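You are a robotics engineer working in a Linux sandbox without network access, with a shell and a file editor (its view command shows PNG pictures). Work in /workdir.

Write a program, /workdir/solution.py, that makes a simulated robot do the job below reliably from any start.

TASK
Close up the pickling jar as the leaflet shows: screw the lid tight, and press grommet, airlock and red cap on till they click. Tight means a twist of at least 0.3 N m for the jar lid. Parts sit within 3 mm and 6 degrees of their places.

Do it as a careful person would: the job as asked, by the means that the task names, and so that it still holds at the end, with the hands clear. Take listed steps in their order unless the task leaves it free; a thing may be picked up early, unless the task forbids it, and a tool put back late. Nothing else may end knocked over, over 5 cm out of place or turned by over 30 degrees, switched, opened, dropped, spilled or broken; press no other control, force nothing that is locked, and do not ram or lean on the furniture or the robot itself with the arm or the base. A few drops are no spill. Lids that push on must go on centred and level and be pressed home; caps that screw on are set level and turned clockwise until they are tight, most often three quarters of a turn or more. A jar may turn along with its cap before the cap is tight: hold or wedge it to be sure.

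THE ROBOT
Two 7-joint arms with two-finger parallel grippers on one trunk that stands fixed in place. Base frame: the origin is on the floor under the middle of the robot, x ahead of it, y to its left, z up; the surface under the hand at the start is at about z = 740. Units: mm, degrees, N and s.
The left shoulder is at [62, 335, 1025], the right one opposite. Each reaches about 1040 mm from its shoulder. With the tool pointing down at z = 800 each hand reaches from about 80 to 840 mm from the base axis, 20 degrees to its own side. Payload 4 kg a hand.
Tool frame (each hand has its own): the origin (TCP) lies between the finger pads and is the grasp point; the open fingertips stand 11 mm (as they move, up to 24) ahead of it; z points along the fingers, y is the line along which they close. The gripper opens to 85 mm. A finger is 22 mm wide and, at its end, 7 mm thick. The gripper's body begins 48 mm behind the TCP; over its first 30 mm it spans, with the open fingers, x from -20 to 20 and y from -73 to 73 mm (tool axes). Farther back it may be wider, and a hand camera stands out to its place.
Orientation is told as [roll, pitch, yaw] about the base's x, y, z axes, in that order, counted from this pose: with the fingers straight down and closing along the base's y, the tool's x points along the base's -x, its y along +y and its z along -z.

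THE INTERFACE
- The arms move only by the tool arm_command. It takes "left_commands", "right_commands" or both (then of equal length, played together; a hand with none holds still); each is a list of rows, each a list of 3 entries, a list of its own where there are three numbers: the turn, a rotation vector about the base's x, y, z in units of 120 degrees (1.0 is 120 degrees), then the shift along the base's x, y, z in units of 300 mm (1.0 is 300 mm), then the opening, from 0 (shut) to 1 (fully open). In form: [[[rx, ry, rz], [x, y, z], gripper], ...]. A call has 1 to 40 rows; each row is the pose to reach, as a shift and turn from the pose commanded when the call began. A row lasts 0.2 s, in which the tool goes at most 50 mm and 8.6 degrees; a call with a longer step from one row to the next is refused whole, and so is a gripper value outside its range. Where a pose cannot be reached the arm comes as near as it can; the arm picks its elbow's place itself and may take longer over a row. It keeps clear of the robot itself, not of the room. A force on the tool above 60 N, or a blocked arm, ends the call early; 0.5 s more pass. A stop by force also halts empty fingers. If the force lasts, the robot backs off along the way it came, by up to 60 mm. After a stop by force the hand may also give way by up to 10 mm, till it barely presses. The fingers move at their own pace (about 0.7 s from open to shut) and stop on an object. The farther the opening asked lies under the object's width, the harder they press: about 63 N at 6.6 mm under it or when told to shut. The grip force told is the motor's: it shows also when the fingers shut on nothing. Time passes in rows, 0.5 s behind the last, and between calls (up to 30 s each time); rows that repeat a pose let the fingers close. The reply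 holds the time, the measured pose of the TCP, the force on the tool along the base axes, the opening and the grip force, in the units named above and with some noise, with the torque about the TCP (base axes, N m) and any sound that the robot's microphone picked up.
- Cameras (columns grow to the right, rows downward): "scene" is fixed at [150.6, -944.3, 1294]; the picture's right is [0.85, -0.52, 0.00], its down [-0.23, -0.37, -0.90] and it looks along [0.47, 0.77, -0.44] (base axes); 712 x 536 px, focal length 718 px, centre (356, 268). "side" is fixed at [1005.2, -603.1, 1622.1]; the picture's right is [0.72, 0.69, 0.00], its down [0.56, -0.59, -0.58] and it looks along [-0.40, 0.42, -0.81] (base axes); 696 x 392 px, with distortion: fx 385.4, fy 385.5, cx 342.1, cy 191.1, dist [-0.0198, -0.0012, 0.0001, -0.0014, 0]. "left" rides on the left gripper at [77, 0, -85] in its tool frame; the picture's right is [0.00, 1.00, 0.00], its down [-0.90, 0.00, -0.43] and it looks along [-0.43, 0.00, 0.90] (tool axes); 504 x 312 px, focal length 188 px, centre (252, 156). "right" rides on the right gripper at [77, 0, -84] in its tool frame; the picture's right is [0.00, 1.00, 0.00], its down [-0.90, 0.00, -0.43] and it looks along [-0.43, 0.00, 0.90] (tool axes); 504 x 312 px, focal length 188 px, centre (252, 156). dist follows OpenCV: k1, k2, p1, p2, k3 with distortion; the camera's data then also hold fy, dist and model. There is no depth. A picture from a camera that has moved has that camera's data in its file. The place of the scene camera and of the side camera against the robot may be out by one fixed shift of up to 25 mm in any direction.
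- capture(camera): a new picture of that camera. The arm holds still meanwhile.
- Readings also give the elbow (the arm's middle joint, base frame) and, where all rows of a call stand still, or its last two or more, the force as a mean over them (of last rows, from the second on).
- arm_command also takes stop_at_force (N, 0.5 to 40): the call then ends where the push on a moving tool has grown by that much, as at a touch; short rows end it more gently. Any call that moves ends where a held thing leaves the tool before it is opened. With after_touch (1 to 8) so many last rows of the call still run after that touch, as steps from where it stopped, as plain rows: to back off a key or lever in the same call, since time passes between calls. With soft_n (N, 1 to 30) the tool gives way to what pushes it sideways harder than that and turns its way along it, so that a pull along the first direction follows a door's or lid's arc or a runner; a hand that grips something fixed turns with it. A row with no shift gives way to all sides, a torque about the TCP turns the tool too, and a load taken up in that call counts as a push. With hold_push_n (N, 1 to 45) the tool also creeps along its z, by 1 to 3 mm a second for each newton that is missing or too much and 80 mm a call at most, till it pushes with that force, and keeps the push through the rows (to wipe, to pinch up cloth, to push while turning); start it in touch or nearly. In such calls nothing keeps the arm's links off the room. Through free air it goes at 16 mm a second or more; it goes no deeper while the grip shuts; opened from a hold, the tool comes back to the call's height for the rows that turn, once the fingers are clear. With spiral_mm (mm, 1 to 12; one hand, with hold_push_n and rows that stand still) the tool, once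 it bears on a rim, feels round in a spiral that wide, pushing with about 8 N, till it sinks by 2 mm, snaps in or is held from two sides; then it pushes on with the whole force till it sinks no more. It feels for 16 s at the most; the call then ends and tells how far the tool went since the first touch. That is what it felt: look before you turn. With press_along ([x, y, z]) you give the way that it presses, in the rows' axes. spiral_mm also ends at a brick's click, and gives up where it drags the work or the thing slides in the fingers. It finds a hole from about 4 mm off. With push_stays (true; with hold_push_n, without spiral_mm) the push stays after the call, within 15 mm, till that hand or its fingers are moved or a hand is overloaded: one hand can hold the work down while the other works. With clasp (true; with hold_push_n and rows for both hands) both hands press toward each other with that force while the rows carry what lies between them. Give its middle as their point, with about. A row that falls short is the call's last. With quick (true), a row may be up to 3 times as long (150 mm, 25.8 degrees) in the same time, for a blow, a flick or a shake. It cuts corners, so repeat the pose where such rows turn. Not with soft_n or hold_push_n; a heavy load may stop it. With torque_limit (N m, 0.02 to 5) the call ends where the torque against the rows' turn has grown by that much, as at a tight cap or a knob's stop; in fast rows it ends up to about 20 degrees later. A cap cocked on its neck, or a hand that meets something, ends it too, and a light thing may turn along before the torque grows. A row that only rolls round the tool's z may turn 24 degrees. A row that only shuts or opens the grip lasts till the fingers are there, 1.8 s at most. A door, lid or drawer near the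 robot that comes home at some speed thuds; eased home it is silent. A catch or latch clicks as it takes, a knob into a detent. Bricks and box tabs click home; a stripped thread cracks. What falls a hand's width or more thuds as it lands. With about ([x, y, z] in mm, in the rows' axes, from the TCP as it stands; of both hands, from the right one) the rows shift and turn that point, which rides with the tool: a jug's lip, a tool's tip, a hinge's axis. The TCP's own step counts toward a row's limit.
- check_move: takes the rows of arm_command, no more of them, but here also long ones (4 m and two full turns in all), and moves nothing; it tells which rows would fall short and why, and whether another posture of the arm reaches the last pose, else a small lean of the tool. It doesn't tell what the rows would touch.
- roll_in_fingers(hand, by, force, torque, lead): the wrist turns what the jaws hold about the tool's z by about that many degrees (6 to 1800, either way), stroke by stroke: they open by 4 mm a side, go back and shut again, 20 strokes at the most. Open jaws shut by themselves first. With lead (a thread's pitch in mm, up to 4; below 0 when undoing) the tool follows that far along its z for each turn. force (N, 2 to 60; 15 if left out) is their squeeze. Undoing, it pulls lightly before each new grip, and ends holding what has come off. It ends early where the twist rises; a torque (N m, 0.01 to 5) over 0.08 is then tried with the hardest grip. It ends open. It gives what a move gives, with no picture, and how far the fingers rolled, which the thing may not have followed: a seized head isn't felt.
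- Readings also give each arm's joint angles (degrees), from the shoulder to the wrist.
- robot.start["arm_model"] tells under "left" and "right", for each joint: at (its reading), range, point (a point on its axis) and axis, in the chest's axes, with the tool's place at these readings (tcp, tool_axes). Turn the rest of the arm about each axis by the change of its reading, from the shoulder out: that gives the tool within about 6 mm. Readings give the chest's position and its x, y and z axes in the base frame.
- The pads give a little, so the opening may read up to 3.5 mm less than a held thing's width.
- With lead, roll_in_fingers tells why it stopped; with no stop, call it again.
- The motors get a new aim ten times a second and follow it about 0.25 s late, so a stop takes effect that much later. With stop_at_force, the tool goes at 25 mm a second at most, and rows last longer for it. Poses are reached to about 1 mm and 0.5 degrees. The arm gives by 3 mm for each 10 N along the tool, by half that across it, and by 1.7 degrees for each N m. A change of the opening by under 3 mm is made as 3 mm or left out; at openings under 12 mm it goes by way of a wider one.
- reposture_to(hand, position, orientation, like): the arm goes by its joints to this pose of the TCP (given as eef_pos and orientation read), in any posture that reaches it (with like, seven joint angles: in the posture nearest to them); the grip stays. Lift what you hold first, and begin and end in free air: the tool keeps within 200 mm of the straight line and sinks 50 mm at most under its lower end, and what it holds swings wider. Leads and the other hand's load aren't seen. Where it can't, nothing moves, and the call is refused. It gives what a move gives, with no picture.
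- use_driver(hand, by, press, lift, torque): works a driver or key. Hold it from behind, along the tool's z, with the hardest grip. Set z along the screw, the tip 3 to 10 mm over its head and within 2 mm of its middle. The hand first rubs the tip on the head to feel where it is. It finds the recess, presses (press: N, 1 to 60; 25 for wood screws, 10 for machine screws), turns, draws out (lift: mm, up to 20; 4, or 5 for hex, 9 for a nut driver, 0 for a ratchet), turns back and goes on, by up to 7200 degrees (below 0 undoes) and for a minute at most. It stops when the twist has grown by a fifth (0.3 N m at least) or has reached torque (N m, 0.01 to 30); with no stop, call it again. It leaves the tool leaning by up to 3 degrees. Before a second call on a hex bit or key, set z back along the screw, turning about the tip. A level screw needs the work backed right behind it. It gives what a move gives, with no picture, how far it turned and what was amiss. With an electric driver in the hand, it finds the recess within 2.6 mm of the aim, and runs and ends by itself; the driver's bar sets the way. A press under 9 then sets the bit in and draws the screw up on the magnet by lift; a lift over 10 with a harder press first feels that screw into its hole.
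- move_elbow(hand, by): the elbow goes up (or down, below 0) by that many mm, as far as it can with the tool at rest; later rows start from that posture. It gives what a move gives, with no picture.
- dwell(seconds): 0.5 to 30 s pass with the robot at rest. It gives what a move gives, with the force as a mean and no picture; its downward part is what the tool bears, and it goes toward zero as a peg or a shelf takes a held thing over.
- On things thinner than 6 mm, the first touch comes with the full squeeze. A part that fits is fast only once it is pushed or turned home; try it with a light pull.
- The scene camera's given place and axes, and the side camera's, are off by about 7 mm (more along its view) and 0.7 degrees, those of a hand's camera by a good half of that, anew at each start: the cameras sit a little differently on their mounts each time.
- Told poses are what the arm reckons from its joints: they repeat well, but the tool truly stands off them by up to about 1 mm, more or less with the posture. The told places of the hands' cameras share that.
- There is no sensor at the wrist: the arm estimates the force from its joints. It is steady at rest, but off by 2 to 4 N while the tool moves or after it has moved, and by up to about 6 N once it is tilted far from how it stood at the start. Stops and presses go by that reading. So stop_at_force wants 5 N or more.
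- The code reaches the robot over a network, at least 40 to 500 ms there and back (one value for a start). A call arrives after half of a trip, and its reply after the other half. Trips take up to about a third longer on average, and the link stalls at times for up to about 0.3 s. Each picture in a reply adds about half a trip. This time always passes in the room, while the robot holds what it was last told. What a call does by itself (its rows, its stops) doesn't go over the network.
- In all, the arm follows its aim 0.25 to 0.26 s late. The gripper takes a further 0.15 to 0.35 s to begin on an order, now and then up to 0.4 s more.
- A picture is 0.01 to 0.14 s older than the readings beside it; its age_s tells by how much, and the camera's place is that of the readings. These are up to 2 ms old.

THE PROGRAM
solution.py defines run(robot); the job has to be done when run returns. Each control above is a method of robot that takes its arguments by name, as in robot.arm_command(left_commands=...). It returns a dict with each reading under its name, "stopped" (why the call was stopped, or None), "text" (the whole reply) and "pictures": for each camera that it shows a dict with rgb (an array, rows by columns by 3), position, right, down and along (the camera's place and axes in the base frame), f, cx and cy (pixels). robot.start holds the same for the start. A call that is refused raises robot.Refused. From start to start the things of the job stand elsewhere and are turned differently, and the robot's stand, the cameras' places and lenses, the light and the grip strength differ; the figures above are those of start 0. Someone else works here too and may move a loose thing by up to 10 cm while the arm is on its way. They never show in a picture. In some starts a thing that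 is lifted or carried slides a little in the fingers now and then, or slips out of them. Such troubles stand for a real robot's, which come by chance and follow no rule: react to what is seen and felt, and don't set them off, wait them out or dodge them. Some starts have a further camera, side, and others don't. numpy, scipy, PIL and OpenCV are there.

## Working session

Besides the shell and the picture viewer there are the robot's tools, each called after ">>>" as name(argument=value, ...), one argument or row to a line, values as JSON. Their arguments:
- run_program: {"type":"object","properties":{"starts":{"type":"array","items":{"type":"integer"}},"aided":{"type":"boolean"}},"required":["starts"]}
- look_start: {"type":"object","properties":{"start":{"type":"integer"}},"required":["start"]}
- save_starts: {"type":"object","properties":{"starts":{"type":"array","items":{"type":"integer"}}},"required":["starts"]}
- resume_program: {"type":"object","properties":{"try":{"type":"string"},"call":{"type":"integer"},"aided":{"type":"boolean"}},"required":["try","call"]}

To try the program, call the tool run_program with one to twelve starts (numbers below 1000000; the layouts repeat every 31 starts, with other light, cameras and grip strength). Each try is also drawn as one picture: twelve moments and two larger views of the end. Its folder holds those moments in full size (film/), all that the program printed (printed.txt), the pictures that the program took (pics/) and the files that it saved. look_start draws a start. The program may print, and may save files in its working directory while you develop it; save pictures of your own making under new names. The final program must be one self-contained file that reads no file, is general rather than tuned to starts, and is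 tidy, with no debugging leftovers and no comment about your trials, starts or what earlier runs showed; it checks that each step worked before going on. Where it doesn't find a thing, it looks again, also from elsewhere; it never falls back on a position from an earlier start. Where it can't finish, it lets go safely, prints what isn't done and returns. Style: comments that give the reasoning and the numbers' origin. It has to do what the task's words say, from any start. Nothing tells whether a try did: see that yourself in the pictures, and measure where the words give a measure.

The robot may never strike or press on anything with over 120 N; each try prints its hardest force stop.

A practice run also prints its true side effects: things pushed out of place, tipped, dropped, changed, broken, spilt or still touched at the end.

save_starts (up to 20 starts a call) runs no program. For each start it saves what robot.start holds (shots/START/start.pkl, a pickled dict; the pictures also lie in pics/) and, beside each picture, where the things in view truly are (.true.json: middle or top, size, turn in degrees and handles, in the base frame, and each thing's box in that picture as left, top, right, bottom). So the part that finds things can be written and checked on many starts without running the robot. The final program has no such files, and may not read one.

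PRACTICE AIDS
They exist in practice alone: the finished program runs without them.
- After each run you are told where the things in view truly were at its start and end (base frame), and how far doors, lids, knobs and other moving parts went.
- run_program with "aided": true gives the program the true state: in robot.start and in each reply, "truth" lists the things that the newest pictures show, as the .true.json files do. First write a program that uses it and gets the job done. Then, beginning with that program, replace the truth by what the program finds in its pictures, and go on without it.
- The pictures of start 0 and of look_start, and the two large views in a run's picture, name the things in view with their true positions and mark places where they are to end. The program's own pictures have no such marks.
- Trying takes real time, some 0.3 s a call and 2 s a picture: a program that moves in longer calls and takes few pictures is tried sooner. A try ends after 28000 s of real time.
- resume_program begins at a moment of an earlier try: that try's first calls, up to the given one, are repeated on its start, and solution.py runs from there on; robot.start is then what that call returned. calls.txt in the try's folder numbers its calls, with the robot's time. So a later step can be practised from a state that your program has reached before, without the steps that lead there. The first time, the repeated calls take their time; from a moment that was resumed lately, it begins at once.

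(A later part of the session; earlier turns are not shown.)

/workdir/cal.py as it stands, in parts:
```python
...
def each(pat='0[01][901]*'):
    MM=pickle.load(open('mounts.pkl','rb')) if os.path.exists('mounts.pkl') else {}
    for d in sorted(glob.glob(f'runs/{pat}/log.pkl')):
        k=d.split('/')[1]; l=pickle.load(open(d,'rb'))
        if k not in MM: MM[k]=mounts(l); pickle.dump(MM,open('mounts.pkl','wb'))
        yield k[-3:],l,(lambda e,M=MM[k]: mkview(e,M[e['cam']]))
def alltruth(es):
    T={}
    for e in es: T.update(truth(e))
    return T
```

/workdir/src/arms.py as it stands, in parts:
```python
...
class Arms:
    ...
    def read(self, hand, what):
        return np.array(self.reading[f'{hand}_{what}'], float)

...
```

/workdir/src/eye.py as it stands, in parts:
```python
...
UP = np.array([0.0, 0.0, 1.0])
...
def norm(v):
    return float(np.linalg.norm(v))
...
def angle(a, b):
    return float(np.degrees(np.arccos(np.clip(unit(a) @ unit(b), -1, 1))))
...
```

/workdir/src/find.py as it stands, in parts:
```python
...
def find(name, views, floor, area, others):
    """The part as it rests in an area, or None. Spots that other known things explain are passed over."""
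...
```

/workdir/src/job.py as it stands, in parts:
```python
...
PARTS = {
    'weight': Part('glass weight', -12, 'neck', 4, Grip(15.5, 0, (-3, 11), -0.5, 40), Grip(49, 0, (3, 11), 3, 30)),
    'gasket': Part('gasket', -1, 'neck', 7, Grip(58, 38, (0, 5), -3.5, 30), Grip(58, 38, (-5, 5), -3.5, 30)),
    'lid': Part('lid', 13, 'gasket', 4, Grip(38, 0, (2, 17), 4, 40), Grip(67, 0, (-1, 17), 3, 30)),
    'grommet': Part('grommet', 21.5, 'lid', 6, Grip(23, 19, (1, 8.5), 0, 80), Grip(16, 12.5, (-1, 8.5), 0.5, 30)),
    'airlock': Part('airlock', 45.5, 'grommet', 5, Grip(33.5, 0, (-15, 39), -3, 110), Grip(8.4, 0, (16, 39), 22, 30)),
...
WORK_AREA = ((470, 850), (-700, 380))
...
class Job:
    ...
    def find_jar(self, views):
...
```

```bash
cd /workdir && sed -n 1,330p src/job.py
```

```text
# ------------------------------------------------------------------ the parts

# width: the diameter taken; ask: the opening asked for; zone: where that diameter lies along the axis;
# level: how far along the axis the pads reach; slant: the most that the fingers may differ from the axis.
Grip = namedtuple('Grip', 'width ask zone level slant')
# seat: height of the part's middle over the jar's rim; base: what it is lined up with; slack: how far above its
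# seat it may be let go; top: the grip for setting it in; under: a grip from its other end, along the reversed axis.
Part = namedtuple('Part', 'label seat base slack top under')
PARTS = {
    'weight': Part('glass weight', -12, 'neck', 4, Grip(15.5, 0, (-3, 11), -0.5, 40), Grip(49, 0, (3, 11), 3, 30)),
    'gasket': Part('gasket', -1, 'neck', 7, Grip(58, 38, (0, 5), -3.5, 30), Grip(58, 38, (-5, 5), -3.5, 30)),
    'lid': Part('lid', 13, 'gasket', 4, Grip(38, 0, (2, 17), 4, 40), Grip(67, 0, (-1, 17), 3, 30)),
    'grommet': Part('grommet', 21.5, 'lid', 6, Grip(23, 19, (1, 8.5), 0, 80), Grip(16, 12.5, (-1, 8.5), 0.5, 30)),
    'airlock': Part('airlock', 45.5, 'grommet', 5, Grip(33.5, 0, (-15, 39), -3, 110), Grip(8.4, 0, (16, 39), 22, 30)),
    'cup': Part('float cup', 58.5, 'lid', 32, Grip(21, 18, (-16, 16), 6, 100), Grip(21, 18, (-16, 16), 5, 100)),
    'cap': Part('red cap', 82.5, 'lid', 4, Grip(41, 0, (-5, 5), -3.5, 40), Grip(41, 0, (-5, 5), -3.5, 30)),
}
JAR_HEIGHT = 115.0
LID_PITCH, LID_TRAVEL = 4.0, 8.0
WORK_AREA = ((470, 850), (-700, 380))

Grasp = namedtuple('Grasp', 'cost hand grip slant side opening pose')


def half_height(name):
    return max(high for _, high, _ in SHAPES[name][0])


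def grasp_pose(body, grip, slant, side, opening, floor):
    """The tool's pose for a grip, and how many mm of the part's axis then lie between the pads."""
    axis = body.axis if grip is PARTS[body.name].top else -body.axis
    side = unit(side - (side @ axis) * axis)
    sin, cos = np.sin(np.radians(slant)), np.cos(np.radians(slant))
    x, z = sin * axis + cos * side, sin * side - cos * axis
    axes = np.c_[x, np.cross(z, x), z]
    closed = min(grip.width, grip.ask or grip.width)
    tip = tip_ahead(closed)
    # The pad's leading corner lies half a pad (11 mm) short of the axis from above, and 8 mm past it from the side.
    corner = body.centre + grip.level * axis + (19 * slant / 90 - 11) * side
    pose = Pose(corner + 11 * x - tip * z, axes)
    if z[2] < -0.5:
        sunk = max(np.max(floor + room - placed(points, [pose])[0, :, 2])
                   for points, room in (hand_points(round(closed)), hand_points(round(opening))))
        pose = backed(pose, max(sunk, 0) / -z[2])
    core = (body.centre + np.outer(np.arange(*grip.zone, 0.5), axis) - pose.place) @ axes
    return pose, 0.5 * np.sum((np.abs(core[:, 0]) < 10.5) & (core[:, 2] < tip - 1))


class Job:
    def __init__(self, robot):
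        self.robot, self.arms = robot, Arms(robot)
        self.mounts = {hand: np.zeros(6) for hand in SHOULDERS}
        self.table, self.rim = 740.0, None
        self.loose = {}     # parts lying about, as last seen
        self.stack = {}     # the neck and what is on it
        self.held = {}      # hand: the part in that hand's tool frame
        self.taken = {}     # hand: the grasp it holds that part with

    # -------------------------------------------------------------- looking

    def look(self, hand):
        picture = self.robot.capture(camera=hand)['pictures'][hand]
        hands = [(*self.arms.pose(h), self.arms.width(h)) for h in (hand, OTHER[hand])]
        view = View(picture, hands, self.mounts[hand], self.table)
        view.hiding = [*self.stack.values(), *(self.in_hand(h) for h in self.held)]
        return view

    def in_hand(self, hand):
        """Where the held part is now. Rubber is squashed between the pads."""
        part, (place, axes) = self.held[hand], self.arms.pose(hand)
        squashed = max(1 - self.arms.width(hand) / self.taken[hand].grip.width, 0) * (part.name in ('gasket', 'grommet'))
        return Body(part.name, place + axes @ part.centre, axes @ part.axis,
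                    np.eye(3) - squashed * np.outer(axes[:, 1], axes[:, 1]))

    def hold(self, hand, body):
        """Note a part's pose in a hand. Flat pads keep a round part midway between them and parallel to them."""
        place, axes = self.arms.pose(hand)
        self.held[hand] = Body(body.name, (body.centre - place) @ axes * [1, 0, 1], body.axis @ axes * [1, 0, 1])

    def get_ready(self):
        """Bring each arm into the posture with joint 7 mid-range, and find how its camera sits."""
        for hand, side in (('left', 1), ('right', -1)):
            self.arms.note(self.robot.reposture_to(hand=hand, position=[480, 300 * side, 1000],
                                                   orientation=[0, 0, 180], like=[0, 25, 0, 80, 0, 75, 0]))
        for hand, y in (('left', 90), ('right', -350)):
            views = []
            for shift in (0, -70, 70):
                # At this lean the fingers show against the table top.
                self.travel(hand, Pose(np.array([640, y + shift, 985]), leaning(55, 0)))
                views.append(self.look(hand))
                self.mounts[hand], share = calibrate(views)
                if share > 0.8:
                    break

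    def survey(self, x, lean):
        """Four pictures from about 320 mm above the table, which cover all that the hands can reach."""
        views = []
        for hand, stops in (('right', (-240, -460)), ('left', (-20, 200))):
            for y in stops:
                self.travel(hand, Pose(np.array([x, y, 985]), leaning(lean, 0)))
                views.append(self.look(hand))
            self.park(hand)
        return views

    def search(self, names):
        """Survey the table till the jar and these parts are found, each time from other places."""
        for name in names:
            self.loose.pop(name, None)
        for x, lean in ((620, 10), (560, 25), (660, 15)):
            views = self.survey(x, lean)
            if self.rim is None:
                self.find_jar(views)
            if self.rim is None:
                continue
            for name in names:
                body = self.loose.get(name) or find(name, views, self.table, WORK_AREA, self.loose.values())
                if body:
                    self.loose[name] = body
            if all(name in self.loose for name in names):
                return
        if self.rim is None or names[0] not in self.loose:
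            raise Trouble('it is nowhere to be seen' if self.rim is not None else 'the jar is nowhere to be seen')

    def find_jar(self, views):
        for spot, _ in spots('pickles', views, self.table + PATCHES['pickles'][3], WORK_AREA, 1):
            level = self.table + JAR_HEIGHT - half_height('neck')
            neck = max((Body('neck', [spot[0] + x, spot[1] + y, level]).fit(views, loose=(8, 0.3))
                        for x, y in product((-10, 0, 10), (-24, -12, 0, 12, 24))), key=lambda body: body.support)
            if neck.support > 0.2:
                self.stack['neck'] = Body('neck', neck.centre)
                self.rim = neck.centre + half_height('neck') * UP
                self.table = self.rim[2] - JAR_HEIGHT

    def vantage(self, hand, body, views):
        """A pose from which the hand's camera sees a part about 35 degrees off the vertical, and from a new side."""
        forward = heading(body.centre - SHOULDERS[hand])
        points, room = hand_points(FULL_OPENING)
        choices = []
        for bearing, lean, height in product(range(90, 271, 45), (25, 40, 55), (180, 240)):
            way = toward(forward + bearing)
            eye, axes = body.centre + 130 * way + height * UP, leaning(lean, forward)
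            pose = Pose(eye - axes @ CAMERA_PLACE, axes)
            right, down, along = CAMERA_AXES @ ((body.centre - eye) @ axes)
            if stretch(hand, pose) < REACH and abs(right) < along and -0.65 * along < down < 0.08 * along + 0.25 * abs(right):
                cost = 10 * max(np.max(room + 15 - self.clearance(placed(points, [pose]), body.name)), 0)
                cost += 3 * max(15 - self.clearance(np.linspace(body.centre + 0.15 * (eye - body.centre), eye, 20), body.name).min(), 0)
                cost += sum(40 * max(way @ unit((view.place - body.centre) * [1, 1, 0]), 0) for view in views)
                cost += norm(pose.place - self.arms.pose(hand).place) / 20 + height / 6 + lean / 5
                cost -= 60 * abs(way @ body.axis) * (body.name == 'cup' and abs(open_end(body, views)) < 0.05)
                choices.append((cost, pose))
        if not choices:
            raise Trouble('it lies out of reach')
        return min(choices, key=lambda choice: choice[0])[1]

    def locate(self, name, hand):
        """Look at a loose part from two sides. Pictures from before somebody moved it are dropped."""
        self.park(OTHER[hand])
        self.arms.asked[hand] = FULL_OPENING
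        views = []
        for _ in range(6):
            body = self.loose[name]
            self.travel(hand, self.vantage(hand, body, views))
            view = self.look(hand)
            others = [other for other in self.loose.values() if other is not body]
            if not self.still_there(body, view):
                views, body = [], find(name, [view], self.table, around(body.centre, 140), others)
            views.append(view)
            body = body and find(name, views, self.table, around(body.centre, 40), others)
            if not body:
                del self.loose[name]
                raise Trouble('it is not where it was seen')
            self.loose[name] = body
            if len(views) > 2 or len(views) == 2 and (name != 'cup' or abs(open_end(body, views)) > 0.05):
                return views
        raise Trouble('it does not show twice in the same place')

    @staticmethod
    def still_there(body, view):
        again = Body(body.name, body.centre, body.axis).fit([view], (5, 4, 3, 2.5), loose=(2, 4))
        return again.support > 0.5 * body.support and norm(np.cross(again.centre - body.centre, unit(body.centre - view.place))) < 5

    # -------------------------------------------------------------- moving about

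    def clearance(self, points, but=None):
        """How far each point is from the bench's furniture, the jar and the loose parts."""
        if self.rim is None:
            return points[..., 2] - self.table - JAR_HEIGHT
        foot = self.rim - JAR_HEIGHT * UP
        gaps = [outside(np.abs(points - foot - box.mean(1)) - (box[:, 1] - box[:, 0]) / 2) for box in FURNITURE]
        gaps += [body.distance(points) for body in (*self.loose.values(), *self.stack.values()) if body.name != but]
        return np.min(gaps, axis=0)

    def route(self, hand, start, goal, load=None):
        """Rows that rise, cross and come down, drawn back toward the shoulder if that keeps them clearer."""
        points, _ = hand_points(round(max(self.arms.asked[hand], self.arms.width(hand))))
        if load:
            points = np.vstack([points, load.skin()])
        best = None
        for pull, rise in sorted(product((0, 70, 140), range(0, 281, 40)), key=lambda pair: 1.5 * pair[0] + pair[1]):
            level = min(start.place[2], goal.place[2]) + rise
            corners = [within_reach(hand, moved(end, max(level - end.place[2], 0) * UP
                                                - pull * toward(heading(end.place - SHOULDERS[hand])))) for end in (start, goal)]
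            poses = []
            for first, second in zip([start, *corners], [*corners, goal]):
                # The motors run 0.25 s late, so a corner is only turned cleanly if its row is repeated.
                poses += [within_reach(hand, pose) for pose in line(hand, first, second)] + [second]
            poses = poses[:-1]
            world = placed(points, [start, *poses])
            # The board's peg, 34 high, has the table's colour and is not looked for: it is flown over everywhere.
            gaps = np.minimum(self.clearance(world), world[..., 2] - self.table - 25).min(1)
            gone = np.array([[norm(pose.place - end.place) for end in (start, goal)] for pose in [start, *poses]])
            wanted = np.minimum(20, (gaps[[0, -1]] - 2 + 0.25 * gone).min(1))
            lacking = max(np.max(wanted - gaps), 0)
            if best is None or lacking < best[0] - 1:
                best = lacking, poses
            if lacking == 0:
                break
        return best[1]

    def travel(self, hand, goal):
        self.arms.go(hand, self.route(hand, self.arms.pose(hand), goal, self.held.get(hand)))

    def park(self, hand):
        """Off the table's front edge, on the hand's own side, where the other arm never comes."""
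        home = Pose(np.array([450, 1.15 * SHOULDERS[hand][1], 980]), leaning(25, 0))
        if norm(self.arms.pose(hand).place - home.place) > 20:
            self.travel(hand, home)

    def bearing(self, hand):
        """The azimuth along which a hand comes to the jar: from its shoulder, but well to its own side."""
        side = np.sign(SHOULDERS[hand][1])
        return -side * max(-side * heading(self.rim - SHOULDERS[hand]), 28)

    def hover(self, name):
        """Where a part's middle is when it hangs 10 mm over what it goes on."""
        top = max(body.heights()[1] for body in self.stack.values())
        return np.array([*self.rim[:2], top + 10 + half_height(name)])

    def upright(self, hand, part, centre):
        """The pose that holds a part, given in the tool frame, upright at a place."""
        closing = np.cross(toward(self.bearing(hand)), UP)
        own = unit(np.array([0, 1, 0]) - part.axis[1] * part.axis)
        axes = np.c_[UP, closing, np.cross(UP, closing)] @ np.array([part.axis, own, np.cross(part.axis, own)])
        return Pose(centre - axes @ part.centre, axes)

    def watch(self, hand, level):
        """Put a hand's camera 185 mm from the jar's axis, at right angles to the working hand.

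        At a lean of 85 degrees it sees from 30 mm above its own level to 140 mm below; any lower than
        80 mm over the rim, and the hand would hang among the loose parts.
        """
        azimuth = -60 * np.sign(SHOULDERS[hand][1])
        axes = leaning(85, azimuth)
        eye = np.array([*self.rim[:2], max(level, self.rim[2] + 80)]) - 185 * toward(azimuth)
        self.arms.asked[hand] = FULL_OPENING
        self.travel(hand, Pose(eye - axes @ CAMERA_PLACE, axes))

    # -------------------------------------------------------------- picking up

    def grasps(self, body, grips, hands=tuple(SHOULDERS), suits=lambda pose: True):
        """All ways to take a part, cheapest first. Costs count about a point for each mm of lacking room."""
        part, floor, found = PARTS[body.name], self.floor_under(body), []
        for grip in grips:
            axis = body.axis if grip is part.top else -body.axis
            steepest = np.cross(axis, np.cross(axis, UP)) if abs(axis[2]) < 0.99 else across(axis)[0]
            for slant, roll in product(range(10, grip.slant + 1, 10), range(0, 360, 15)):
                side = turn(roll * axis) @ unit(steepest)
                for spare in (14, 7):
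                    opening = min(grip.width + spare, FULL_OPENING)
                    lean = angle(np.sin(np.radians(slant)) * side - np.cos(np.radians(slant)) * axis, -UP)
                    if lean > 50 and floor < self.table + 50 and not self.held:
                        continue
                    pose, contact = grasp_pose(body, grip, slant, side, opening, floor)
                    if contact < 2.5 or not suits(pose):
                        continue
                    points, room = hand_points(round(opening))
                    costs = {hand: self.strain(hand, body, pose, grip is part.top) for hand in hands}
                    if min(costs.values()) < np.inf:
                        way_in = placed(points, [backed(pose, back) for back in (0, 20, 50)])
                        lacking = np.max(room + 3 - self.clearance(way_in, body.name))
                        cost = 4 * max(lacking - 3, 0) + max(lacking, 0) + 20 / contact + (14 - spare) / 2
                        cost += (lean / 25) ** 2 * (not self.held) + (slant / 60) ** 2
                        found += [Grasp(cost + strain, hand, grip, slant, side, opening, pose) for hand, strain in costs.items()]
        return sorted((grasp for grasp in found if grasp.cost < np.inf), key=lambda grasp: grasp.cost)

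    def floor_under(self, body):
        """The level that the fingers must stay above: a tilted part leans on a board's edge from the table."""
        return max(body.heights()[0] - 2.5 * (body.name == 'weight'), self.table - 1) - 0.5

    def strain(self, hand, body, pose, onward):
        """What it costs an arm to take a part so and, if it goes onward, to hold it over the jar."""
        spans = [stretch(hand, pose), stretch(hand, backed(pose, 50))]
        if onward:
            part = Body(body.name, (body.centre - pose.place) @ pose.axes, body.axis @ pose.axes)
            spans.append(stretch(hand, self.upright(hand, part, self.hover(body.name))))
        twist = abs(lean_and_twist(hand, pose)[1])
        if max(spans) > REACH or twist > 172:
            return np.inf
        return max(max(spans) - 690, 0) / 10 + (twist / 70) ** 2 + max(twist - 150, 0) / 4

    def choose(self, body, grasps):
        """The cheapest of the grasps that the robot agrees it can reach."""
        tried = []
        for grasp in grasps:
            hand = grasp.hand
            if any(hand == other.hand and norm(turn_between(grasp.pose.axes, other.pose.axes)) < 14 for other in tried):
                continue
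            near = backed(grasp.pose, 50)
            if self.arms.can_follow(hand, self.route(hand, self.arms.pose(hand), near) + line(hand, near, grasp.pose)):
                return grasp
            tried.append(grasp)
            if len(tried) == 12:
                break
        raise Trouble('no grip on it can be reached')

    def take(self, body, grasp, views):
        """Go near, look once more, feel the way in and close. False if the fingers met something first."""
        hand, arms = grasp.hand, self.arms
        arms.asked[hand] = grasp.opening
        self.travel(hand, backed(grasp.pose, 50))
        view = self.look(hand)
        if not self.still_there(body, view):
            raise Trouble('it moved while the hand was on its way')
        body = squared(Body(body.name, body.centre, body.axis).fit([*views, view], (3, 2.5, 2.5), loose=(3, 5)))
        pose, _ = grasp_pose(body, grasp.grip, grasp.slant, grasp.side, grasp.opening, self.floor_under(body))
        arms.straight(hand, backed(pose, 40))
        if arms.feel(hand, pose, 5) > 3:
            arms.straight(hand, backed(pose, 50))
```

```bash
cd /workdir && sed -n 331,700p src/job.py; cat src/dev.py; cat cal.py dat.py
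```

```text
            return False
        arms.grip(hand, grasp.grip.ask)
        self.taken[hand] = grasp
        if not self.gripping(hand):
            raise Trouble(f'the fingers closed to {arms.width(hand):.0f} mm without it')
        self.loose.pop(body.name, None)
        self.hold(hand, body)
        return True

    def gripping(self, hand):
        """Whether the fingers press on something of the right size; the pads give by up to 3.5 mm."""
        grip, width = self.taken[hand].grip, self.arms.width(hand)
        return self.arms.read(hand, 'grip_force') > 1 and (grip.ask or grip.width) - 4 < width < grip.width + 3

    def options(self, body):
        part = PARTS[body.name]
        return self.grasps(body, [part.top]) or self.grasps(body, [part.under])

    def fetch(self, name):
        """Pick a part up; returns the hand that holds it ready to be set in."""
        if name not in self.loose:
            self.search([name])
        rough = self.options(squared(self.loose[name]))
        hand = rough[0].hand if rough else min(SHOULDERS, key=lambda h: norm(SHOULDERS[h] - self.loose[name].centre))
        views = self.locate(name, hand)
        body = squared(self.loose[name])
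        grasps = sorted(self.options(body), key=lambda grasp: grasp.cost + 2 * (grasp.hand != hand))
        for _ in range(4):
            grasp = self.choose(body, grasps)
            self.park(OTHER[grasp.hand])
            if self.take(body, grasp, views):
                return grasp.hand if grasp.grip is PARTS[name].top else self.hand_over(grasp.hand)
            # A board's edge or the peg is under a finger: come in turned by 30 degrees or more.
            grasps = [other for other in grasps if abs(other.pose.axes[:, 1] @ grasp.pose.axes[:, 1]) < 0.87]
        raise Trouble('something is in the way of the fingers')

    def hand_over(self, giver):
        """Turn a part over: the other hand takes it from the far end, with its fingers across the giver's."""
        arms, taker, part = self.arms, OTHER[giver], self.held[giver]
        side = np.sign(SHOULDERS[giver][1])
        points, room = hand_points(round(arms.width(giver)))
        own = np.array([part.axis, [0, 1, 0], np.cross(part.axis, [0, 1, 0])])
        meetings = []
        for y, roll in product((-170, 170), range(0, 360, 45)):
            # Both hands lie level over the table's front half, high enough for their wrists to clear the parts.
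            body = Body(part.name, [580, self.rim[1] + y, self.table + 200], [0, -side, 0])
            closing = turn(roll * body.axis) @ UP
            axes = np.c_[body.axis, closing, np.cross(body.axis, closing)] @ own
            pose = Pose(body.centre - axes @ part.centre, axes)
            cost = self.strain(giver, body, pose, False) + 4 * max(np.max(room + 15 - self.clearance(placed(points, [pose]))), 0)
            if cost < np.inf and axes[2, 0] > -0.5:
                grasps = self.grasps(body, [PARTS[part.name].top], [taker],
                                     lambda other: abs(other.axes[:, 1] @ closing) < 0.1 and other.axes[2, 0] > -0.5)
                if grasps:
                    meetings.append((cost + grasps[0].cost, pose))
        meetings = (pose for _, pose in sorted(meetings, key=lambda meeting: meeting[0]))
        pose = next((pose for pose in meetings if arms.can_follow(giver, self.route(giver, arms.pose(giver), pose, part))), None)
        if pose is None:
            raise Trouble('the hands cannot meet to turn it over')
        self.travel(giver, pose)
        views = [self.look(giver)]
        self.refit(giver, views)
        body, closing = self.in_hand(giver), arms.pose(giver).axes[:, 1]
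        grasps = self.grasps(body, [PARTS[part.name].top], [taker],
                             lambda other: abs(other.axes[:, 1] @ closing) < 0.15 and other.axes[2, 0] > -0.5)
        if not self.take(body, self.choose(body, grasps), views):
            raise Trouble('the hands touched while passing it')
        self.let_go(giver, 0)
        self.park(giver)
        return taker

    def refit(self, hand, views):
        """Measure the held part anew, since it can slide in the fingers."""
        body = self.in_hand(hand).fit(views, loose=(4, 6))
        body.support = body.support if self.gripping(hand) else 0
        if body.support < 0.15:
            raise Trouble('it no longer shows between the fingers')
        self.hold(hand, body)

    def let_go(self, hand, lift=0.5):
        """Open a little and draw back along the fingers, which are beside the part all the way."""
        self.arms.grip(hand, min(self.taken[hand].grip.width + 12, FULL_OPENING))
        self.held.pop(hand, None)
        here = self.arms.pose(hand)
        self.arms.straight(hand, within_reach(hand, moved(here, 55 * unit(lift * UP - here.axes[:, 2]))), 14)

    # -------------------------------------------------------------- setting in

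    def line_up(self, name, own, side):
        """Measure the jar's axis in the working hand's pictures, and shift the watcher's to agree.

        Each arm is off by about a millimetre, so only what one camera sees of both things counts.
        """
        base = self.stack[name]
        near = Body(name, base.centre).fit(own, (4, 3, 2.5, 2.5), loose=(1.0, 0.2))
        shift = (near.centre - base.centre) * [1, 1, 0] * (near.support > 0.25)
        self.rim = self.rim + shift
        for body in self.stack.values():
            body.centre = body.centre + shift
        far = Body(name, base.centre).fit([side], (4, 3, 2.5, 2.5), loose=(0.7, 0.2))
        side.place = side.place + (base.centre - far.centre) * (far.support > 0.2)

    def set_in(self, name, hand):
        """Carry the held part over the jar, line it up by both cameras, and lower it till it bears."""
        arms, part, hover = self.arms, PARTS[name], self.hover(name)
        # From a little short of the jar, the hand's camera sees past the part to where it goes.
        short = hover + 20 * UP - 45 * toward(self.bearing(hand))
        self.travel(hand, within_reach(hand, self.upright(hand, self.held[hand], short)))
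        own = [self.look(hand)]
        self.refit(hand, own)
        self.watch(OTHER[hand], hover[2] + half_height(name))
        for aside in ((0, 0, 0), (0, 0, 0), (1.2, 0, 0), (-1.2, 0, 0), (0, 1.2, 0), (0, -1.2, 0)):
            for _ in range(3):
                arms.straight(hand, self.upright(hand, self.held[hand], self.hover(name)), 15)
                views = [self.look(hand), self.look(OTHER[hand])]
                self.line_up(part.base, own + views[:1], views[1])
                self.refit(hand, views)
                body = self.in_hand(hand)
                if norm(body.centre - self.hover(name)) < 3 and angle(body.axis, UP) < 4:
                    break
            above = self.upright(hand, self.held[hand], self.hover(name) - 5 * UP + aside)
            for _ in range(2):
                arms.straight(hand, above)
            arms.feel(hand, self.upright(hand, self.held[hand], self.rim + (part.seat - 1.5) * UP + aside), 2.5)
            if not self.gripping(hand):
                raise Trouble('it slipped out of the fingers')
            if self.in_hand(hand).centre[2] - self.rim[2] - part.seat < part.slack:
                return
            arms.straight(hand, above)
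        raise Trouble('it does not go in')

    def press(self, hand, clicks):
        """Push down in steps of about 5 N till the count of clicks is reached, then take the load off.

        The arm gives 0.3 mm a newton along the tool and half that across it. It also twists and drifts
        sideways under load, which would pry the fit, so each step undoes that.
        """
        arms = self.arms
        arms.nudge(hand)
        axes, rest = arms.pose(hand).axes, arms.read(hand, 'contact_force')
        give, shift, twist = 0.15 + 0.15 * axes[2, 2] ** 2, np.zeros(3), np.zeros(3)
        for _ in range(20):
            push = arms.read(hand, 'contact_force') - rest
            if arms.clicks >= clicks or push[2] > 50:       # push fits take 45 N at most; at 60 the robot stops
                break
            step, undo = np.r_[0.08 * push[:2], -5 * give], 0.7 * turn_between(arms.pose(hand).axes, axes)
            if arms.nudge(hand, step, undo):
                return
            shift, twist = shift + step, twist + undo
        push = arms.read(hand, 'contact_force') - rest
        arms.nudge(hand, np.r_[-shift[:2], min(max(push[2] - 3, 0) * give, -shift[2])], -twist)

    def near_hand(self):
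        return min(SHOULDERS, key=lambda hand: norm(SHOULDERS[hand] - self.rim))

    def come_over(self, hand, level, opening, twist=0):
        """Bring the fingertips over the jar's axis, 25 mm above a level and as upright as the arm can be."""
        self.arms.asked[hand] = opening
        azimuth = heading(self.rim - SHOULDERS[hand])
        for lean in range(0, 40, 3):
            axes = leaning(lean, azimuth) @ turn(-twist * UP)
            pose = Pose(np.array([*self.rim[:2], level]) - tip_ahead(opening) * axes[:, 2], axes)
            if stretch(hand, moved(pose, 25 * UP)) < REACH:
                break
        self.travel(hand, moved(pose, 25 * UP))
        return pose

    def change_to(self, hand, level):
        """Make this the working hand, with the other one watching."""
        watcher = OTHER[hand]
        if norm((self.arms.pose(watcher).place - self.rim)[:2]) < 80:
            self.park(watcher)
        self.watch(watcher, level)

    def press_on(self, name, clicks):
        """Press the top part home with the fingertips: shut, or spread on the open airlock's rim."""
        hand, top = self.near_hand(), self.stack[name].heights()[1]
        self.change_to(hand, top + 10)
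        pose = self.come_over(hand, top, 20 if name == 'airlock' else 0)
        self.arms.feel(hand, moved(pose, -2 * UP), 3)
        self.press(hand, clicks)
        self.arms.straight(hand, within_reach(hand, moved(pose, 30 * UP)))
        self.arms.grip(hand, 50)

    def screw(self):
        """Turn the lid clockwise in strokes, following its thread down, till it takes 0.5 N m."""
        arms, hand, grip = self.arms, self.near_hand(), PARTS['lid'].top
        self.change_to(hand, self.rim[2])
        spread = grip.width + 14
        level = self.stack['lid'].centre[2] + grip.level + 1
        pose = self.come_over(hand, level + 15, spread, 135)
        self.line_up('lid', [self.look(hand)], self.look(OTHER[hand]))
        pose = Pose(np.array([*self.rim[:2], level]) - tip_ahead(grip.width) * pose.axes[:, 2], pose.axes)
        for _ in range(6):
            if arms.feel(hand, pose, 5) > 3:
                raise Trouble('the fingers do not get round the lid')
            arms.grip(hand, 0)
            stroke = [Pose(pose.place - LID_PITCH * a / 360 * UP, turn(-a * UP) @ pose.axes) for a in range(10, 271, 10)]
            if arms.follow(hand, stroke, torque_limit=0.35) and self.tighten(hand):
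                break
            pose = Pose(np.array([*pose.place[:2], arms.pose(hand).place[2]]), pose.axes)
            arms.grip(hand, spread)
            arms.go(hand, line(hand, arms.pose(hand), pose))
        else:
            raise Trouble('it does not get tight')
        arms.grip(hand, spread)
        arms.straight(hand, moved(arms.pose(hand), 35 * UP))
        self.stack['lid'].centre = self.stack['lid'].centre - LID_TRAVEL * UP
        return hand

    def tighten(self, hand):
        """Turn on by degrees till the twist at rest reads 0.5 N m: the task's 0.3 and the reading's error."""
        arms = self.arms
        arms.nudge(hand, twist=2 * UP)
        rest, tight = arms.read(hand, 'torque')[2], False
        for _ in range(20):
            arms.nudge(hand, twist=-0.6 * UP)
            twist = arms.read(hand, 'torque')[2] - rest
            if twist > 0.5:
                tight = True
                break
        arms.nudge(hand, twist=1.7 * max(twist, 0) * UP)
        return tight

    def inspect(self, name, hand, seat):
        """The part as both cameras see it on the jar, and whether it sits within 3 mm and 6 degrees."""
        views = [self.look(hand), self.look(OTHER[hand])]
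        self.line_up('neck' if name in ('weight', 'gasket') else 'lid' if 'lid' in self.stack else 'gasket', views[:1], views[1])
        if name in ('weight', 'cup'):
            for view in views:
                view.hiding = []
        body = Body(name, self.rim + seat * UP).fit(views, loose=(4, 6))
        error = body.centre - self.rim - seat * UP
        return body, body.support > 0.2 and norm(error[:2]) < 3 and abs(error[2]) < 3 and angle(body.axis, UP) < 6

    def assemble(self, name):
        arms, part = self.arms, PARTS[name]
        hand = self.fetch(name)
        clicks = arms.clicks + (name in ('grommet', 'airlock', 'cap'))
        self.set_in(name, hand)
        if name in ('airlock', 'cap'):
            self.press(hand, clicks)
        self.let_go(hand)
        body, seated = self.inspect(name, hand, part.seat)
        self.stack[name] = Body(name, self.rim + part.seat * UP)
        if name == 'lid':
            body, seated = self.inspect(name, self.screw(), part.seat - LID_TRAVEL)
        for _ in range(2):
            if arms.clicks < clicks:
                self.press_on(name, clicks)
                body, seated = self.inspect(name, self.near_hand(), part.seat)
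        print(name, 'seated' if seated else 'NOT SEATED', 'clicks', arms.clicks)


def around(centre, radius):
    return [(c - radius, c + radius) for c in centre[:2]]


def squared(body):
    """A tilt under 6 degrees is within the fit's error, and most parts lie flat."""
    axis = body.axis
    if abs(axis[2]) > np.cos(np.radians(6)):
        axis = np.sign(axis[2]) * UP
    elif abs(axis[2]) < np.sin(np.radians(6)):
        axis = axis * [1, 1, 0]
    flat = Body(body.name, body.centre, axis, body.squash)
    flat.support = body.support
    return flat


def run(robot):
    job = Job(robot)
    job.get_ready()
    job.search(list(PARTS))
    for name in PARTS:
        for _ in range(3):
            try:
                job.assemble(name)
                break
            except Trouble as trouble:
                print(name, trouble)
                if job.held:
                    return
    for hand in SHOULDERS:
        job.park(hand)


# ======== DEV LOGGING
import pickle, os, time, traceback, zlib
np.set_printoptions(suppress=True, linewidth=200)
_NM={'weight':'glass weight','gasket':'jar gasket','lid':'jar lid','grommet':'grommet','airlock':'airlock','cup':'float cup','cap':'airlock cap','neck':'pickling jar'}
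_D=dict(views=[],truth={},t=0,n=0,ctx=[])
def _r(v,k=1): return '['+','.join(f'{x:.{k}f}' for x in np.ravel(v))+']'
def L(*a):
    with open('dbg.txt','a') as f: print(f"{_D['t']:.0f}s #{_D['n']}",*a,file=f)
def _b(b):
    if b is None: return 'None'
    t=_D['truth'].get(_NM[b.name]); s=f"{b.name} {_r(b.centre)} tilt {angle(b.axis,UP):.1f} sup {b.support:.2f}/{b.seen}"
    if t: s+=f" ERR {_r(b.centre-np.array(t['centre'])-(b.name=='neck')*46*UP)} ttilt {t['tilt']}"
    return s
class _Robot:
    def __init__(s,robot): s.robot=robot; s.start=robot.start; s.Refused=robot.Refused
    def __getattr__(s,name):
        def call(**k):
            r=getattr(s.robot,name)(**k); _D['n']+=1; _D['t']=r.get('time_s',_D['t'])
            for t in r.get('truth') or []: _D['truth'][t['name']]=t
            if name=='capture': _D['pic']=r['pictures'][k['camera']]; _D['seen']=r.get('truth'); return r
            if name=='check_move':
                x=[str(v)[:150] for a,v in r.items() if 'would fall' in a]
                if x: L('  . check',x)
                return r
            h=k.get('hand') or ('left' if 'left_commands' in k else 'right'); rows=k.get(h+'_commands',[])
            x={a[:40]:str(b)[:110] for a,b in r.items() if b is not None and (a in('stopped','heard') or 'reach' in a)}
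            L('  .',h[0],len(rows),_r(r[h+'_eef_pos']),_r(r[h+'_orientation']),'F',_r(r[h+'_contact_force']),'Tz',r[h+'_torque'][2],'w',r[h+'_grip_width'],r[h+'_grip_force'],'q',_r(r[h+'_joint angles'],0),x or '')
            return r
        return call
def _wrap(name,after=None,before=None):
    f=getattr(Job,name)
    def g(self,*a,**k):
        _D['ctx'].append(name+' '+' '.join(x if isinstance(x,str) else x.name for x in a if isinstance(x,(str,Body))))
        if before: before(self,*a)
        try: r=f(self,*a,**k)
        except Trouble as e:
            if not getattr(e,'told',0): L('TROUBLE in',name,e); e.told=1
            raise
        finally: _D['ctx'].pop()
        if after: after(self,r,*a)
        return r
    setattr(Job,name,g)
def _look(self,v,hand):
    _D['views'].append(dict(tag=' '.join(_D['ctx'][-2:-1])+f" {_D['t']:.0f}s",ctx=list(_D['ctx']),cam=hand,pic=_D['pic'],left=tuple(self.arms.pose('left')),right=tuple(self.arms.pose('right')),w={h:self.arms.width(h) for h in OTHER},truth=_D['seen'],mount=self.mounts[hand],hiding=[(b.name,b.centre.copy(),b.axis.copy(),b.squash) for b in v.hiding]))
_wrap('look',_look)
_wrap('get_ready',lambda s,r:L('mounts',*[_r(m) for m in s.mounts.values()]))
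_wrap('search',lambda s,r,names:[L('found',_b(b)) for b in [s.stack['neck']]+[s.loose.get(n) for n in names]])
_wrap('locate',lambda s,r,name,hand:L('located',hand,len(r),_b(s.loose[name]),f'open {open_end(s.loose[name],r):.2f}' if name=='cup' else ''))
_wrap('choose',lambda s,g,*a:L('grasp',g.hand,f'cost {g.cost:.1f} slant {g.slant} lean {angle(g.pose.axes[:,2],-UP):.0f} twist {lean_and_twist(g.hand,g.pose)[1]:.0f} open {g.opening} w {g.grip.width}'))
_wrap('take',lambda s,r,b,g,v:L('take',r,'w',s.arms.width(g.hand),'f',s.arms.read(g.hand,'grip_force'),_r(s.held[g.hand].centre) if r else ''))
_wrap('refit',lambda s,r,h,v:L('refit',len(v),_b(s.in_hand(h).fit(v,(2.5,),loose=(.01,.01))),'tool',_r(s.held[h].centre),f'{angle(s.held[h].axis,-UP):.1f}'))
_wrap('line_up',lambda s,r,n,own,side:L('line_up',n,'rim',_r(s.rim),'true',_D['truth'].get(_NM[n],{}).get('centre'),'side',_r(side.place-s._p),'sup',*[f'{Body(n,s.stack[n].centre).fit(v,(2.5,),loose=(.01,.01)).support:.2f}' for v in(own,[side])]),lambda s,n,own,side:setattr(s,'_p',side.place))
_wrap('set_in',lambda s,r,n,h:L('set_in',n,f'gap {s.in_hand(h).centre[2]-s.rim[2]-PARTS[n].seat:.1f}','F',_r(s.arms.read(h,'contact_force'))))
_wrap('press',lambda s,r,h,c:L('pressed',s.arms.clicks,'of',c))
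_wrap('inspect',lambda s,r,n,h,seat:L('inspect',r[1],_b(r[0]),'off',_r(r[0].centre-s.rim-seat*UP)))
_wrap('tighten',lambda s,r,h:L('tight',r))
for _n in('hand_over','screw','press_on','survey'): _wrap(_n,None,lambda s,*a,n=_n:L('--',n))
_wrap('assemble',None,lambda s,n:L('=====',n))
_run=run
def run(robot):
    t0=time.process_time()
    try: _run(_Robot(robot))
    except Exception: L(traceback.format_exc()); print('CRASH',traceback.format_exc()[-300:])
    finally: L('cpu',round(time.process_time()-t0)); pickle.dump(_D['views'],open('log.pkl','wb'))
from dat import *
import os
exec(open('src/eye.py').read()+open('src/find.py').read())
def mkview(e,mount=np.zeros(6)):
    h=e['cam']; o='left' if h=='right' else 'right'
    return View(e['pic'],[(*e[k],e['w'][k]) for k in(h,o)],mount)
def mounts(l): return {h:calibrate([mkview(e) for e in l if e['cam']==h and e['tag']!='survey' and e['w'][h]>84])[0] for h in('left','right')}
def each(pat='0[01][901]*'):
    MM=pickle.load(open('mounts.pkl','rb')) if os.path.exists('mounts.pkl') else {}
    for d in sorted(glob.glob(f'runs/{pat}/log.pkl')):
        k=d.split('/')[1]; l=pickle.load(open(d,'rb'))
        if k not in MM: MM[k]=mounts(l); pickle.dump(MM,open('mounts.pkl','wb'))
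        yield k[-3:],l,(lambda e,M=MM[k]: mkview(e,M[e['cam']]))
def alltruth(es):
    T={}
    for e in es: T.update(truth(e))
    return T
import pickle,glob,numpy as np,cv2
def load(pat='009*'):
    return {d.split('/')[1]:pickle.load(open(d,'rb')) for d in sorted(glob.glob(f'runs/{pat}/log.pkl'))}
def grid(ims,cols,out='v/a.png'):
    H=max(i.shape[0] for i in ims);W=max(i.shape[1] for i in ims)
    ims=[cv2.copyMakeBorder(i,0,H-i.shape[0],0,W-i.shape[1],0) for i in ims]
    while len(ims)%cols: ims.append(ims[0]*0)
    cv2.imwrite(out,np.vstack([np.hstack(ims[i:i+cols]) for i in range(0,len(ims),cols)]))
def truth(e): return {t['name']:t for t in e['truth'] or []}
```

```bash
cd /workdir && cat > o1.py <<'EOF'
from cal import *
import time,sys
exec(open('src/arms.py').read()+open('src/job.py').read())
NM={'weight':'glass weight','gasket':'jar gasket','lid':'jar lid','grommet':'grommet','airlock':'airlock','cup':'float cup','cap':'airlock cap','neck':'pickling jar'}
class R: start={}
out={}
for s,l,mk in each():
    es=[e for e in l if e['tag']=='survey']; T=alltruth(es); views=[mk(e) for e in es]
    j=Job(R); t0=time.time(); j.find_jar(views)
    line_=f"{s} L{int(s)%31} jar {np.round(j.rim-np.array(T['pickling jar']['centre'])-57.5*UP,1)} s{0}"
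    for n in PARTS:
        b=find(n,views,j.table,WORK_AREA,j.loose.values())
        if b is None: line_+=f' {n}:NONE'; continue
        j.loose[n]=b; t=T.get(NM[n])
        if t:
            e=norm(b.centre-t['centre']); a=angle(b.axis,UP)
            if e>2.5 or abs(a-t['tilt'])>8: line_+=f" {n}: e{e:.1f} tilt {a:.0f}/{t['tilt']} s{b.support:.2f}"
    print(line_,f'{time.time()-t0:.1f}s',flush=True)
    out[s]=(j.rim,j.table,{n:(b.centre,b.axis,b.support) for n,b in j.loose.items()})
pickle.dump(out,open('found.pkl','wb'))
EOF
python o1.py
```

```text
124 L0 jar [ 0.2  0.2 -1.6] s0 2.1s
125 L1 jar [ 0.3 -0.1 -2.2] s0 grommet: e4.4 tilt 50/0 s0.66 airlock: e2.5 tilt 74/75 s0.55 2.1s
126 L2 jar [-0.2 -0.6 -0.5] s0 2.3s
127 L3 jar [ 0.6  0.1 -1.4] s0 weight: e2.6 tilt 2/0 s0.80 grommet: e1.1 tilt 9/0 s0.76 cap: e1.6 tilt 14/0 s0.72 2.1s
128 L4 jar [ 1.3  1.2 -0.6] s0 lid: e3.2 tilt 0/0 s0.71 2.0s
129 L5 jar [ 0.1 -0.5 -0.2] s0 2.3s
130 L6 jar [ 1.1  0.3 -2.3] s0 weight: e2.6 tilt 4/0 s0.63 gasket: e7.4 tilt 175/0 s0.38 grommet: e1.2 tilt 12/0 s0.58 2.2s
131 L7 jar [-0.1  0.4 -1.1] s0 grommet: e2.6 tilt 9/0 s0.77 airlock: e3.0 tilt 93/90 s0.50 cap: e2.3 tilt 179/0 s0.74 2.1s
132 L8 jar [-0.3 -0.7  0.1] s0 grommet: e1.5 tilt 11/0 s0.73 2.1s
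133 L9 jar [ 0.5  1.2 -0.1] s0 grommet: e2.2 tilt 17/0 s0.60 2.1s
134 L10 jar [-0.5 -1.8 -2.4] s0 grommet: e1.6 tilt 12/0 s0.60 cap: e2.5 tilt 22/21 s0.64 2.2s
135 L11 jar [-0.2 -1.1 -1.4] s0 airlock: e3.1 tilt 94/91 s0.48 2.0s
136 L12 jar [0.8 0.4 0.1] s0 2.1s
137 L13 jar [-0.1 -0.3  0.2] s0 grommet: e1.9 tilt 25/0 s0.70 2.0s
138 L14 jar [-0.1 -0.7 -1.4] s0 weight: e12.7 tilt 179/0 s0.76 airlock: e3.3 tilt 95/91 s0.56 2.0s
139 L15 jar [ 0.1  1.6 -2.1] s0 weight: e2.8 tilt 10/13 s0.76 grommet: e2.4 tilt 9/0 s0.55 cap: e3.2 tilt 7/15 s0.63 2.1s
140 L16 jar [-0.2 -0.1  0.2] s0 grommet: e1.8 tilt 8/0 s0.78 2.2s
141 L17 jar [ 0.1  0.2 -0.8] s0 grommet: e2.5 tilt 12/0 s0.65 cap: e2.5 tilt 176/0 s0.80 2.1s
142 L18 jar [ 0.3  1.4 -1.8] s0 grommet: e3.3 tilt 29/0 s0.57 airlock: e3.0 tilt 97/90 s0.48 cap: e2.3 tilt 16/0 s0.41 2.0s
143 L19 jar [-0.6 -0.7 -2.3] s0 weight: e3.1 tilt 2/0 s0.73 gasket: e3.0 tilt 3/0 s0.57 grommet: e3.1 tilt 9/0 s0.67 airlock: e3.9 tilt 89/90 s0.55 cup: e2.6 tilt 2/0 s0.52 cap: e3.6 tilt 5/0 s0.69 2.2s
144 L20 jar [-0.3 -0.4 -0.5] s0 cap: e1.5 tilt 178/0 s0.74 2.2s
145 L21 jar [-0.1 -0.4  0.4] s0 2.4s
146 L22 jar [-0.5  0.2 -1.6] s0 cup: e2.7 tilt 2/0 s0.57 cap: e1.8 tilt 9/0 s0.44 2.2s
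147 L23 jar [ 0.6 -0.7 -2.4] s0 grommet: e3.2 tilt 162/180 s0.70 2.1s
148 L24 jar [-0.3 -0.1 -1.4] s0 gasket: e5.1 tilt 9/0 s0.34 grommet: e3.3 tilt 15/0 s0.65 cap: e2.8 tilt 11/0 s0.57 2.5s
149 L25 jar [-0.7  0.5  0.1] s0 grommet: e1.2 tilt 9/0 s0.65 2.4s
150 L26 jar [-0.4 -0.7  0.2] s0 grommet: e1.0 tilt 16/0 s0.65 cap: e2.5 tilt 5/0 s0.80 2.6s
151 L27 jar [-0.5 -0.7 -1.3] s0 cap: e2.7 tilt 16/15 s0.63 2.4s
152 L28 jar [-0.8 -0.9  1.3] s0 weight: e2.8 tilt 1/0 s0.38 gasket: e4.7 tilt 3/0 s0.55 lid: e4.5 tilt 15/14 s0.45 grommet: e4.3 tilt 24/0 s0.37 airlock: e3.4 tilt 88/90 s0.41 cup: e5.0 tilt 7/0 s0.32 cap: e1.6 tilt 20/0 s0.68 2.3s
153 L29 jar [ 0.5 -0.4 -0.6] s0 grommet: e2.7 tilt 24/0 s0.66 2.5s
154 L30 jar [-0.2 -0.5 -1.9] s0 gasket: e2.5 tilt 2/0 s0.69 2.4s
```

>>> run_program(
  starts=[0,2],
  aided=true,
)

```text
start 0: the program ran to its end; ended at 259 s after 166 calls; force stops 0; side effects: pk grommet is still touched; picture: runs/012_start0/film.png
truly, at the start (base frame, mm): glass weight middle [558.0, 132.0, 757.0], turned -83.0 degrees; jar gasket middle [604.0, 24.0, 753.0], turned -100.0 degrees; float cup middle [790.0, -284.0, 756.0], turned -157.0 degrees; jar lid middle [541.0, -130.0, 757.0], turned 109.0 degrees; grommet middle [686.0, -463.0, 756.0], turned 171.0 degrees; airlock middle [751.0, -572.0, 757.0], turned -16.0 degrees; airlock cap middle [594.0, -319.0, 746.0], turned -33.0 degrees; airlock board middle [649.0, -481.0, 757.0], turned -70.0 degrees; pickling jar middle [700.0, -200.0, 797.0], turned -90.0 degrees; lid board middle [655.0, 24.0, 744.0], turned -83.0 degrees; spout middle [576.0, -725.0, 801.0], turned -90.0 degrees; carbon cartridge middle [685.0, -695.0, 785.0], turned -90.0 degrees
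truly, at the end (base frame, mm): glass weight middle [700.0, -200.0, 843.0], turned -113.0 degrees; jar gasket middle [700.0, -199.0, 854.0], turned -100.0 degrees; float cup middle [790.0, -284.0, 756.0], turned -157.0 degrees; jar lid middle [700.0, -200.0, 868.0], turned 107.0 degrees; grommet middle [701.0, -201.0, 898.0], turned -150.0 degrees; airlock middle [751.0, -572.0, 757.0], turned -16.0 degrees; airlock cap middle [594.0, -319.0, 746.0], turned -33.0 degrees; pickling jar middle [700.0, -200.0, 797.0], turned -90.0 degrees; lid board middle [655.0, 24.0, 744.0], turned -83.0 degrees; pickling jar leaflet middle [896.0, 25.0, 873.0], turned -88.0 degrees; valve leaflet middle [921.0, -420.0, 873.0], turned 90.0 degrees; airlock board middle [649.0, -481.0, 757.0], turned -70.0 degrees
weight NOT SEATED clicks 0
gasket seated clicks 0
lid a move of the right hand ended early (right hand out of reach, approached as far as the arm can)
lid a move of the right hand ended early (right hand out of reach, approached as far as the arm can)
lid it is not where it was seen
grommet it does not go in

start 2: the program ran to its end; ended at 586 s after 367 calls; force stops 0; side effects: none; picture: runs/012_start2/film.png
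truly, at the start (base frame, mm): glass weight middle [710.0, 225.0, 759.0], turned -75.0 degrees; jar gasket middle [686.0, 137.0, 753.0], turned -156.0 degrees; float cup middle [793.0, -379.0, 756.0], turned 58.0 degrees; jar lid middle [536.0, 89.0, 765.0], turned -14.0 degrees; grommet middle [551.0, -227.0, 748.0], turned -97.0 degrees; airlock middle [699.0, -317.0, 765.0], turned -120.0 degrees; airlock cap middle [577.0, -138.0, 746.0], turned 67.0 degrees; lid board middle [645.0, 132.0, 744.0], turned -100.0 degrees; pickling jar middle [700.0, -100.0, 797.0], turned -90.0 degrees; airlock board middle [670.0, -330.0, 757.0], turned -90.0 degrees; pickling jar leaflet middle [904.0, 116.0, 873.0], turned -89.0 degrees
truly, at the end (base frame, mm): glass weight middle [700.0, -101.0, 843.0], turned -98.0 degrees; jar gasket middle [701.0, -100.0, 854.0], turned 178.0 degrees; float cup middle [701.0, -101.0, 914.0], turned 87.0 degrees; jar lid middle [700.0, -100.0, 860.0], turned -41.0 degrees; grommet middle [701.0, -100.0, 876.0], turned -80.0 degrees; airlock middle [701.0, -100.0, 901.0], turned -152.0 degrees; airlock cap middle [701.0, -100.0, 938.0], turned 49.0 degrees; spout middle [576.0, -625.0, 801.0], turned -90.0 degrees; airlock board middle [670.0, -330.0, 757.0], turned -90.0 degrees; carbon cartridge middle [685.0, -595.0, 785.0], turned -90.0 degrees; inlet elbow middle [589.0, -685.0, 766.0], turned -90.0 degrees; lid board middle [645.0, 132.0, 744.0], turned -100.0 degrees; mineral cartridge middle [695.0, -665.0, 785.0], turned -90.0 degrees; fittings board middle [595.0, -710.0, 751.0], turned -90.0 degrees; pickling jar middle [700.0, -100.0, 797.0], turned -94.0 degrees; drain stopper middle [595.0, -740.0, 762.0], turned -90.0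 degrees
weight NOT SEATED clicks 0
gasket seated clicks 0
lid seated clicks 0
grommet a move of the right hand ended early (right hand out of reach, approached as far as the arm can)
grommet seated clicks 1
airlock it is not where it was seen
airlock seated clicks 2
cup NOT SEATED clicks 2
cap a move of the right hand ended early (right hand out of reach, approached as far as the arm can)
cap seated clicks 2
```

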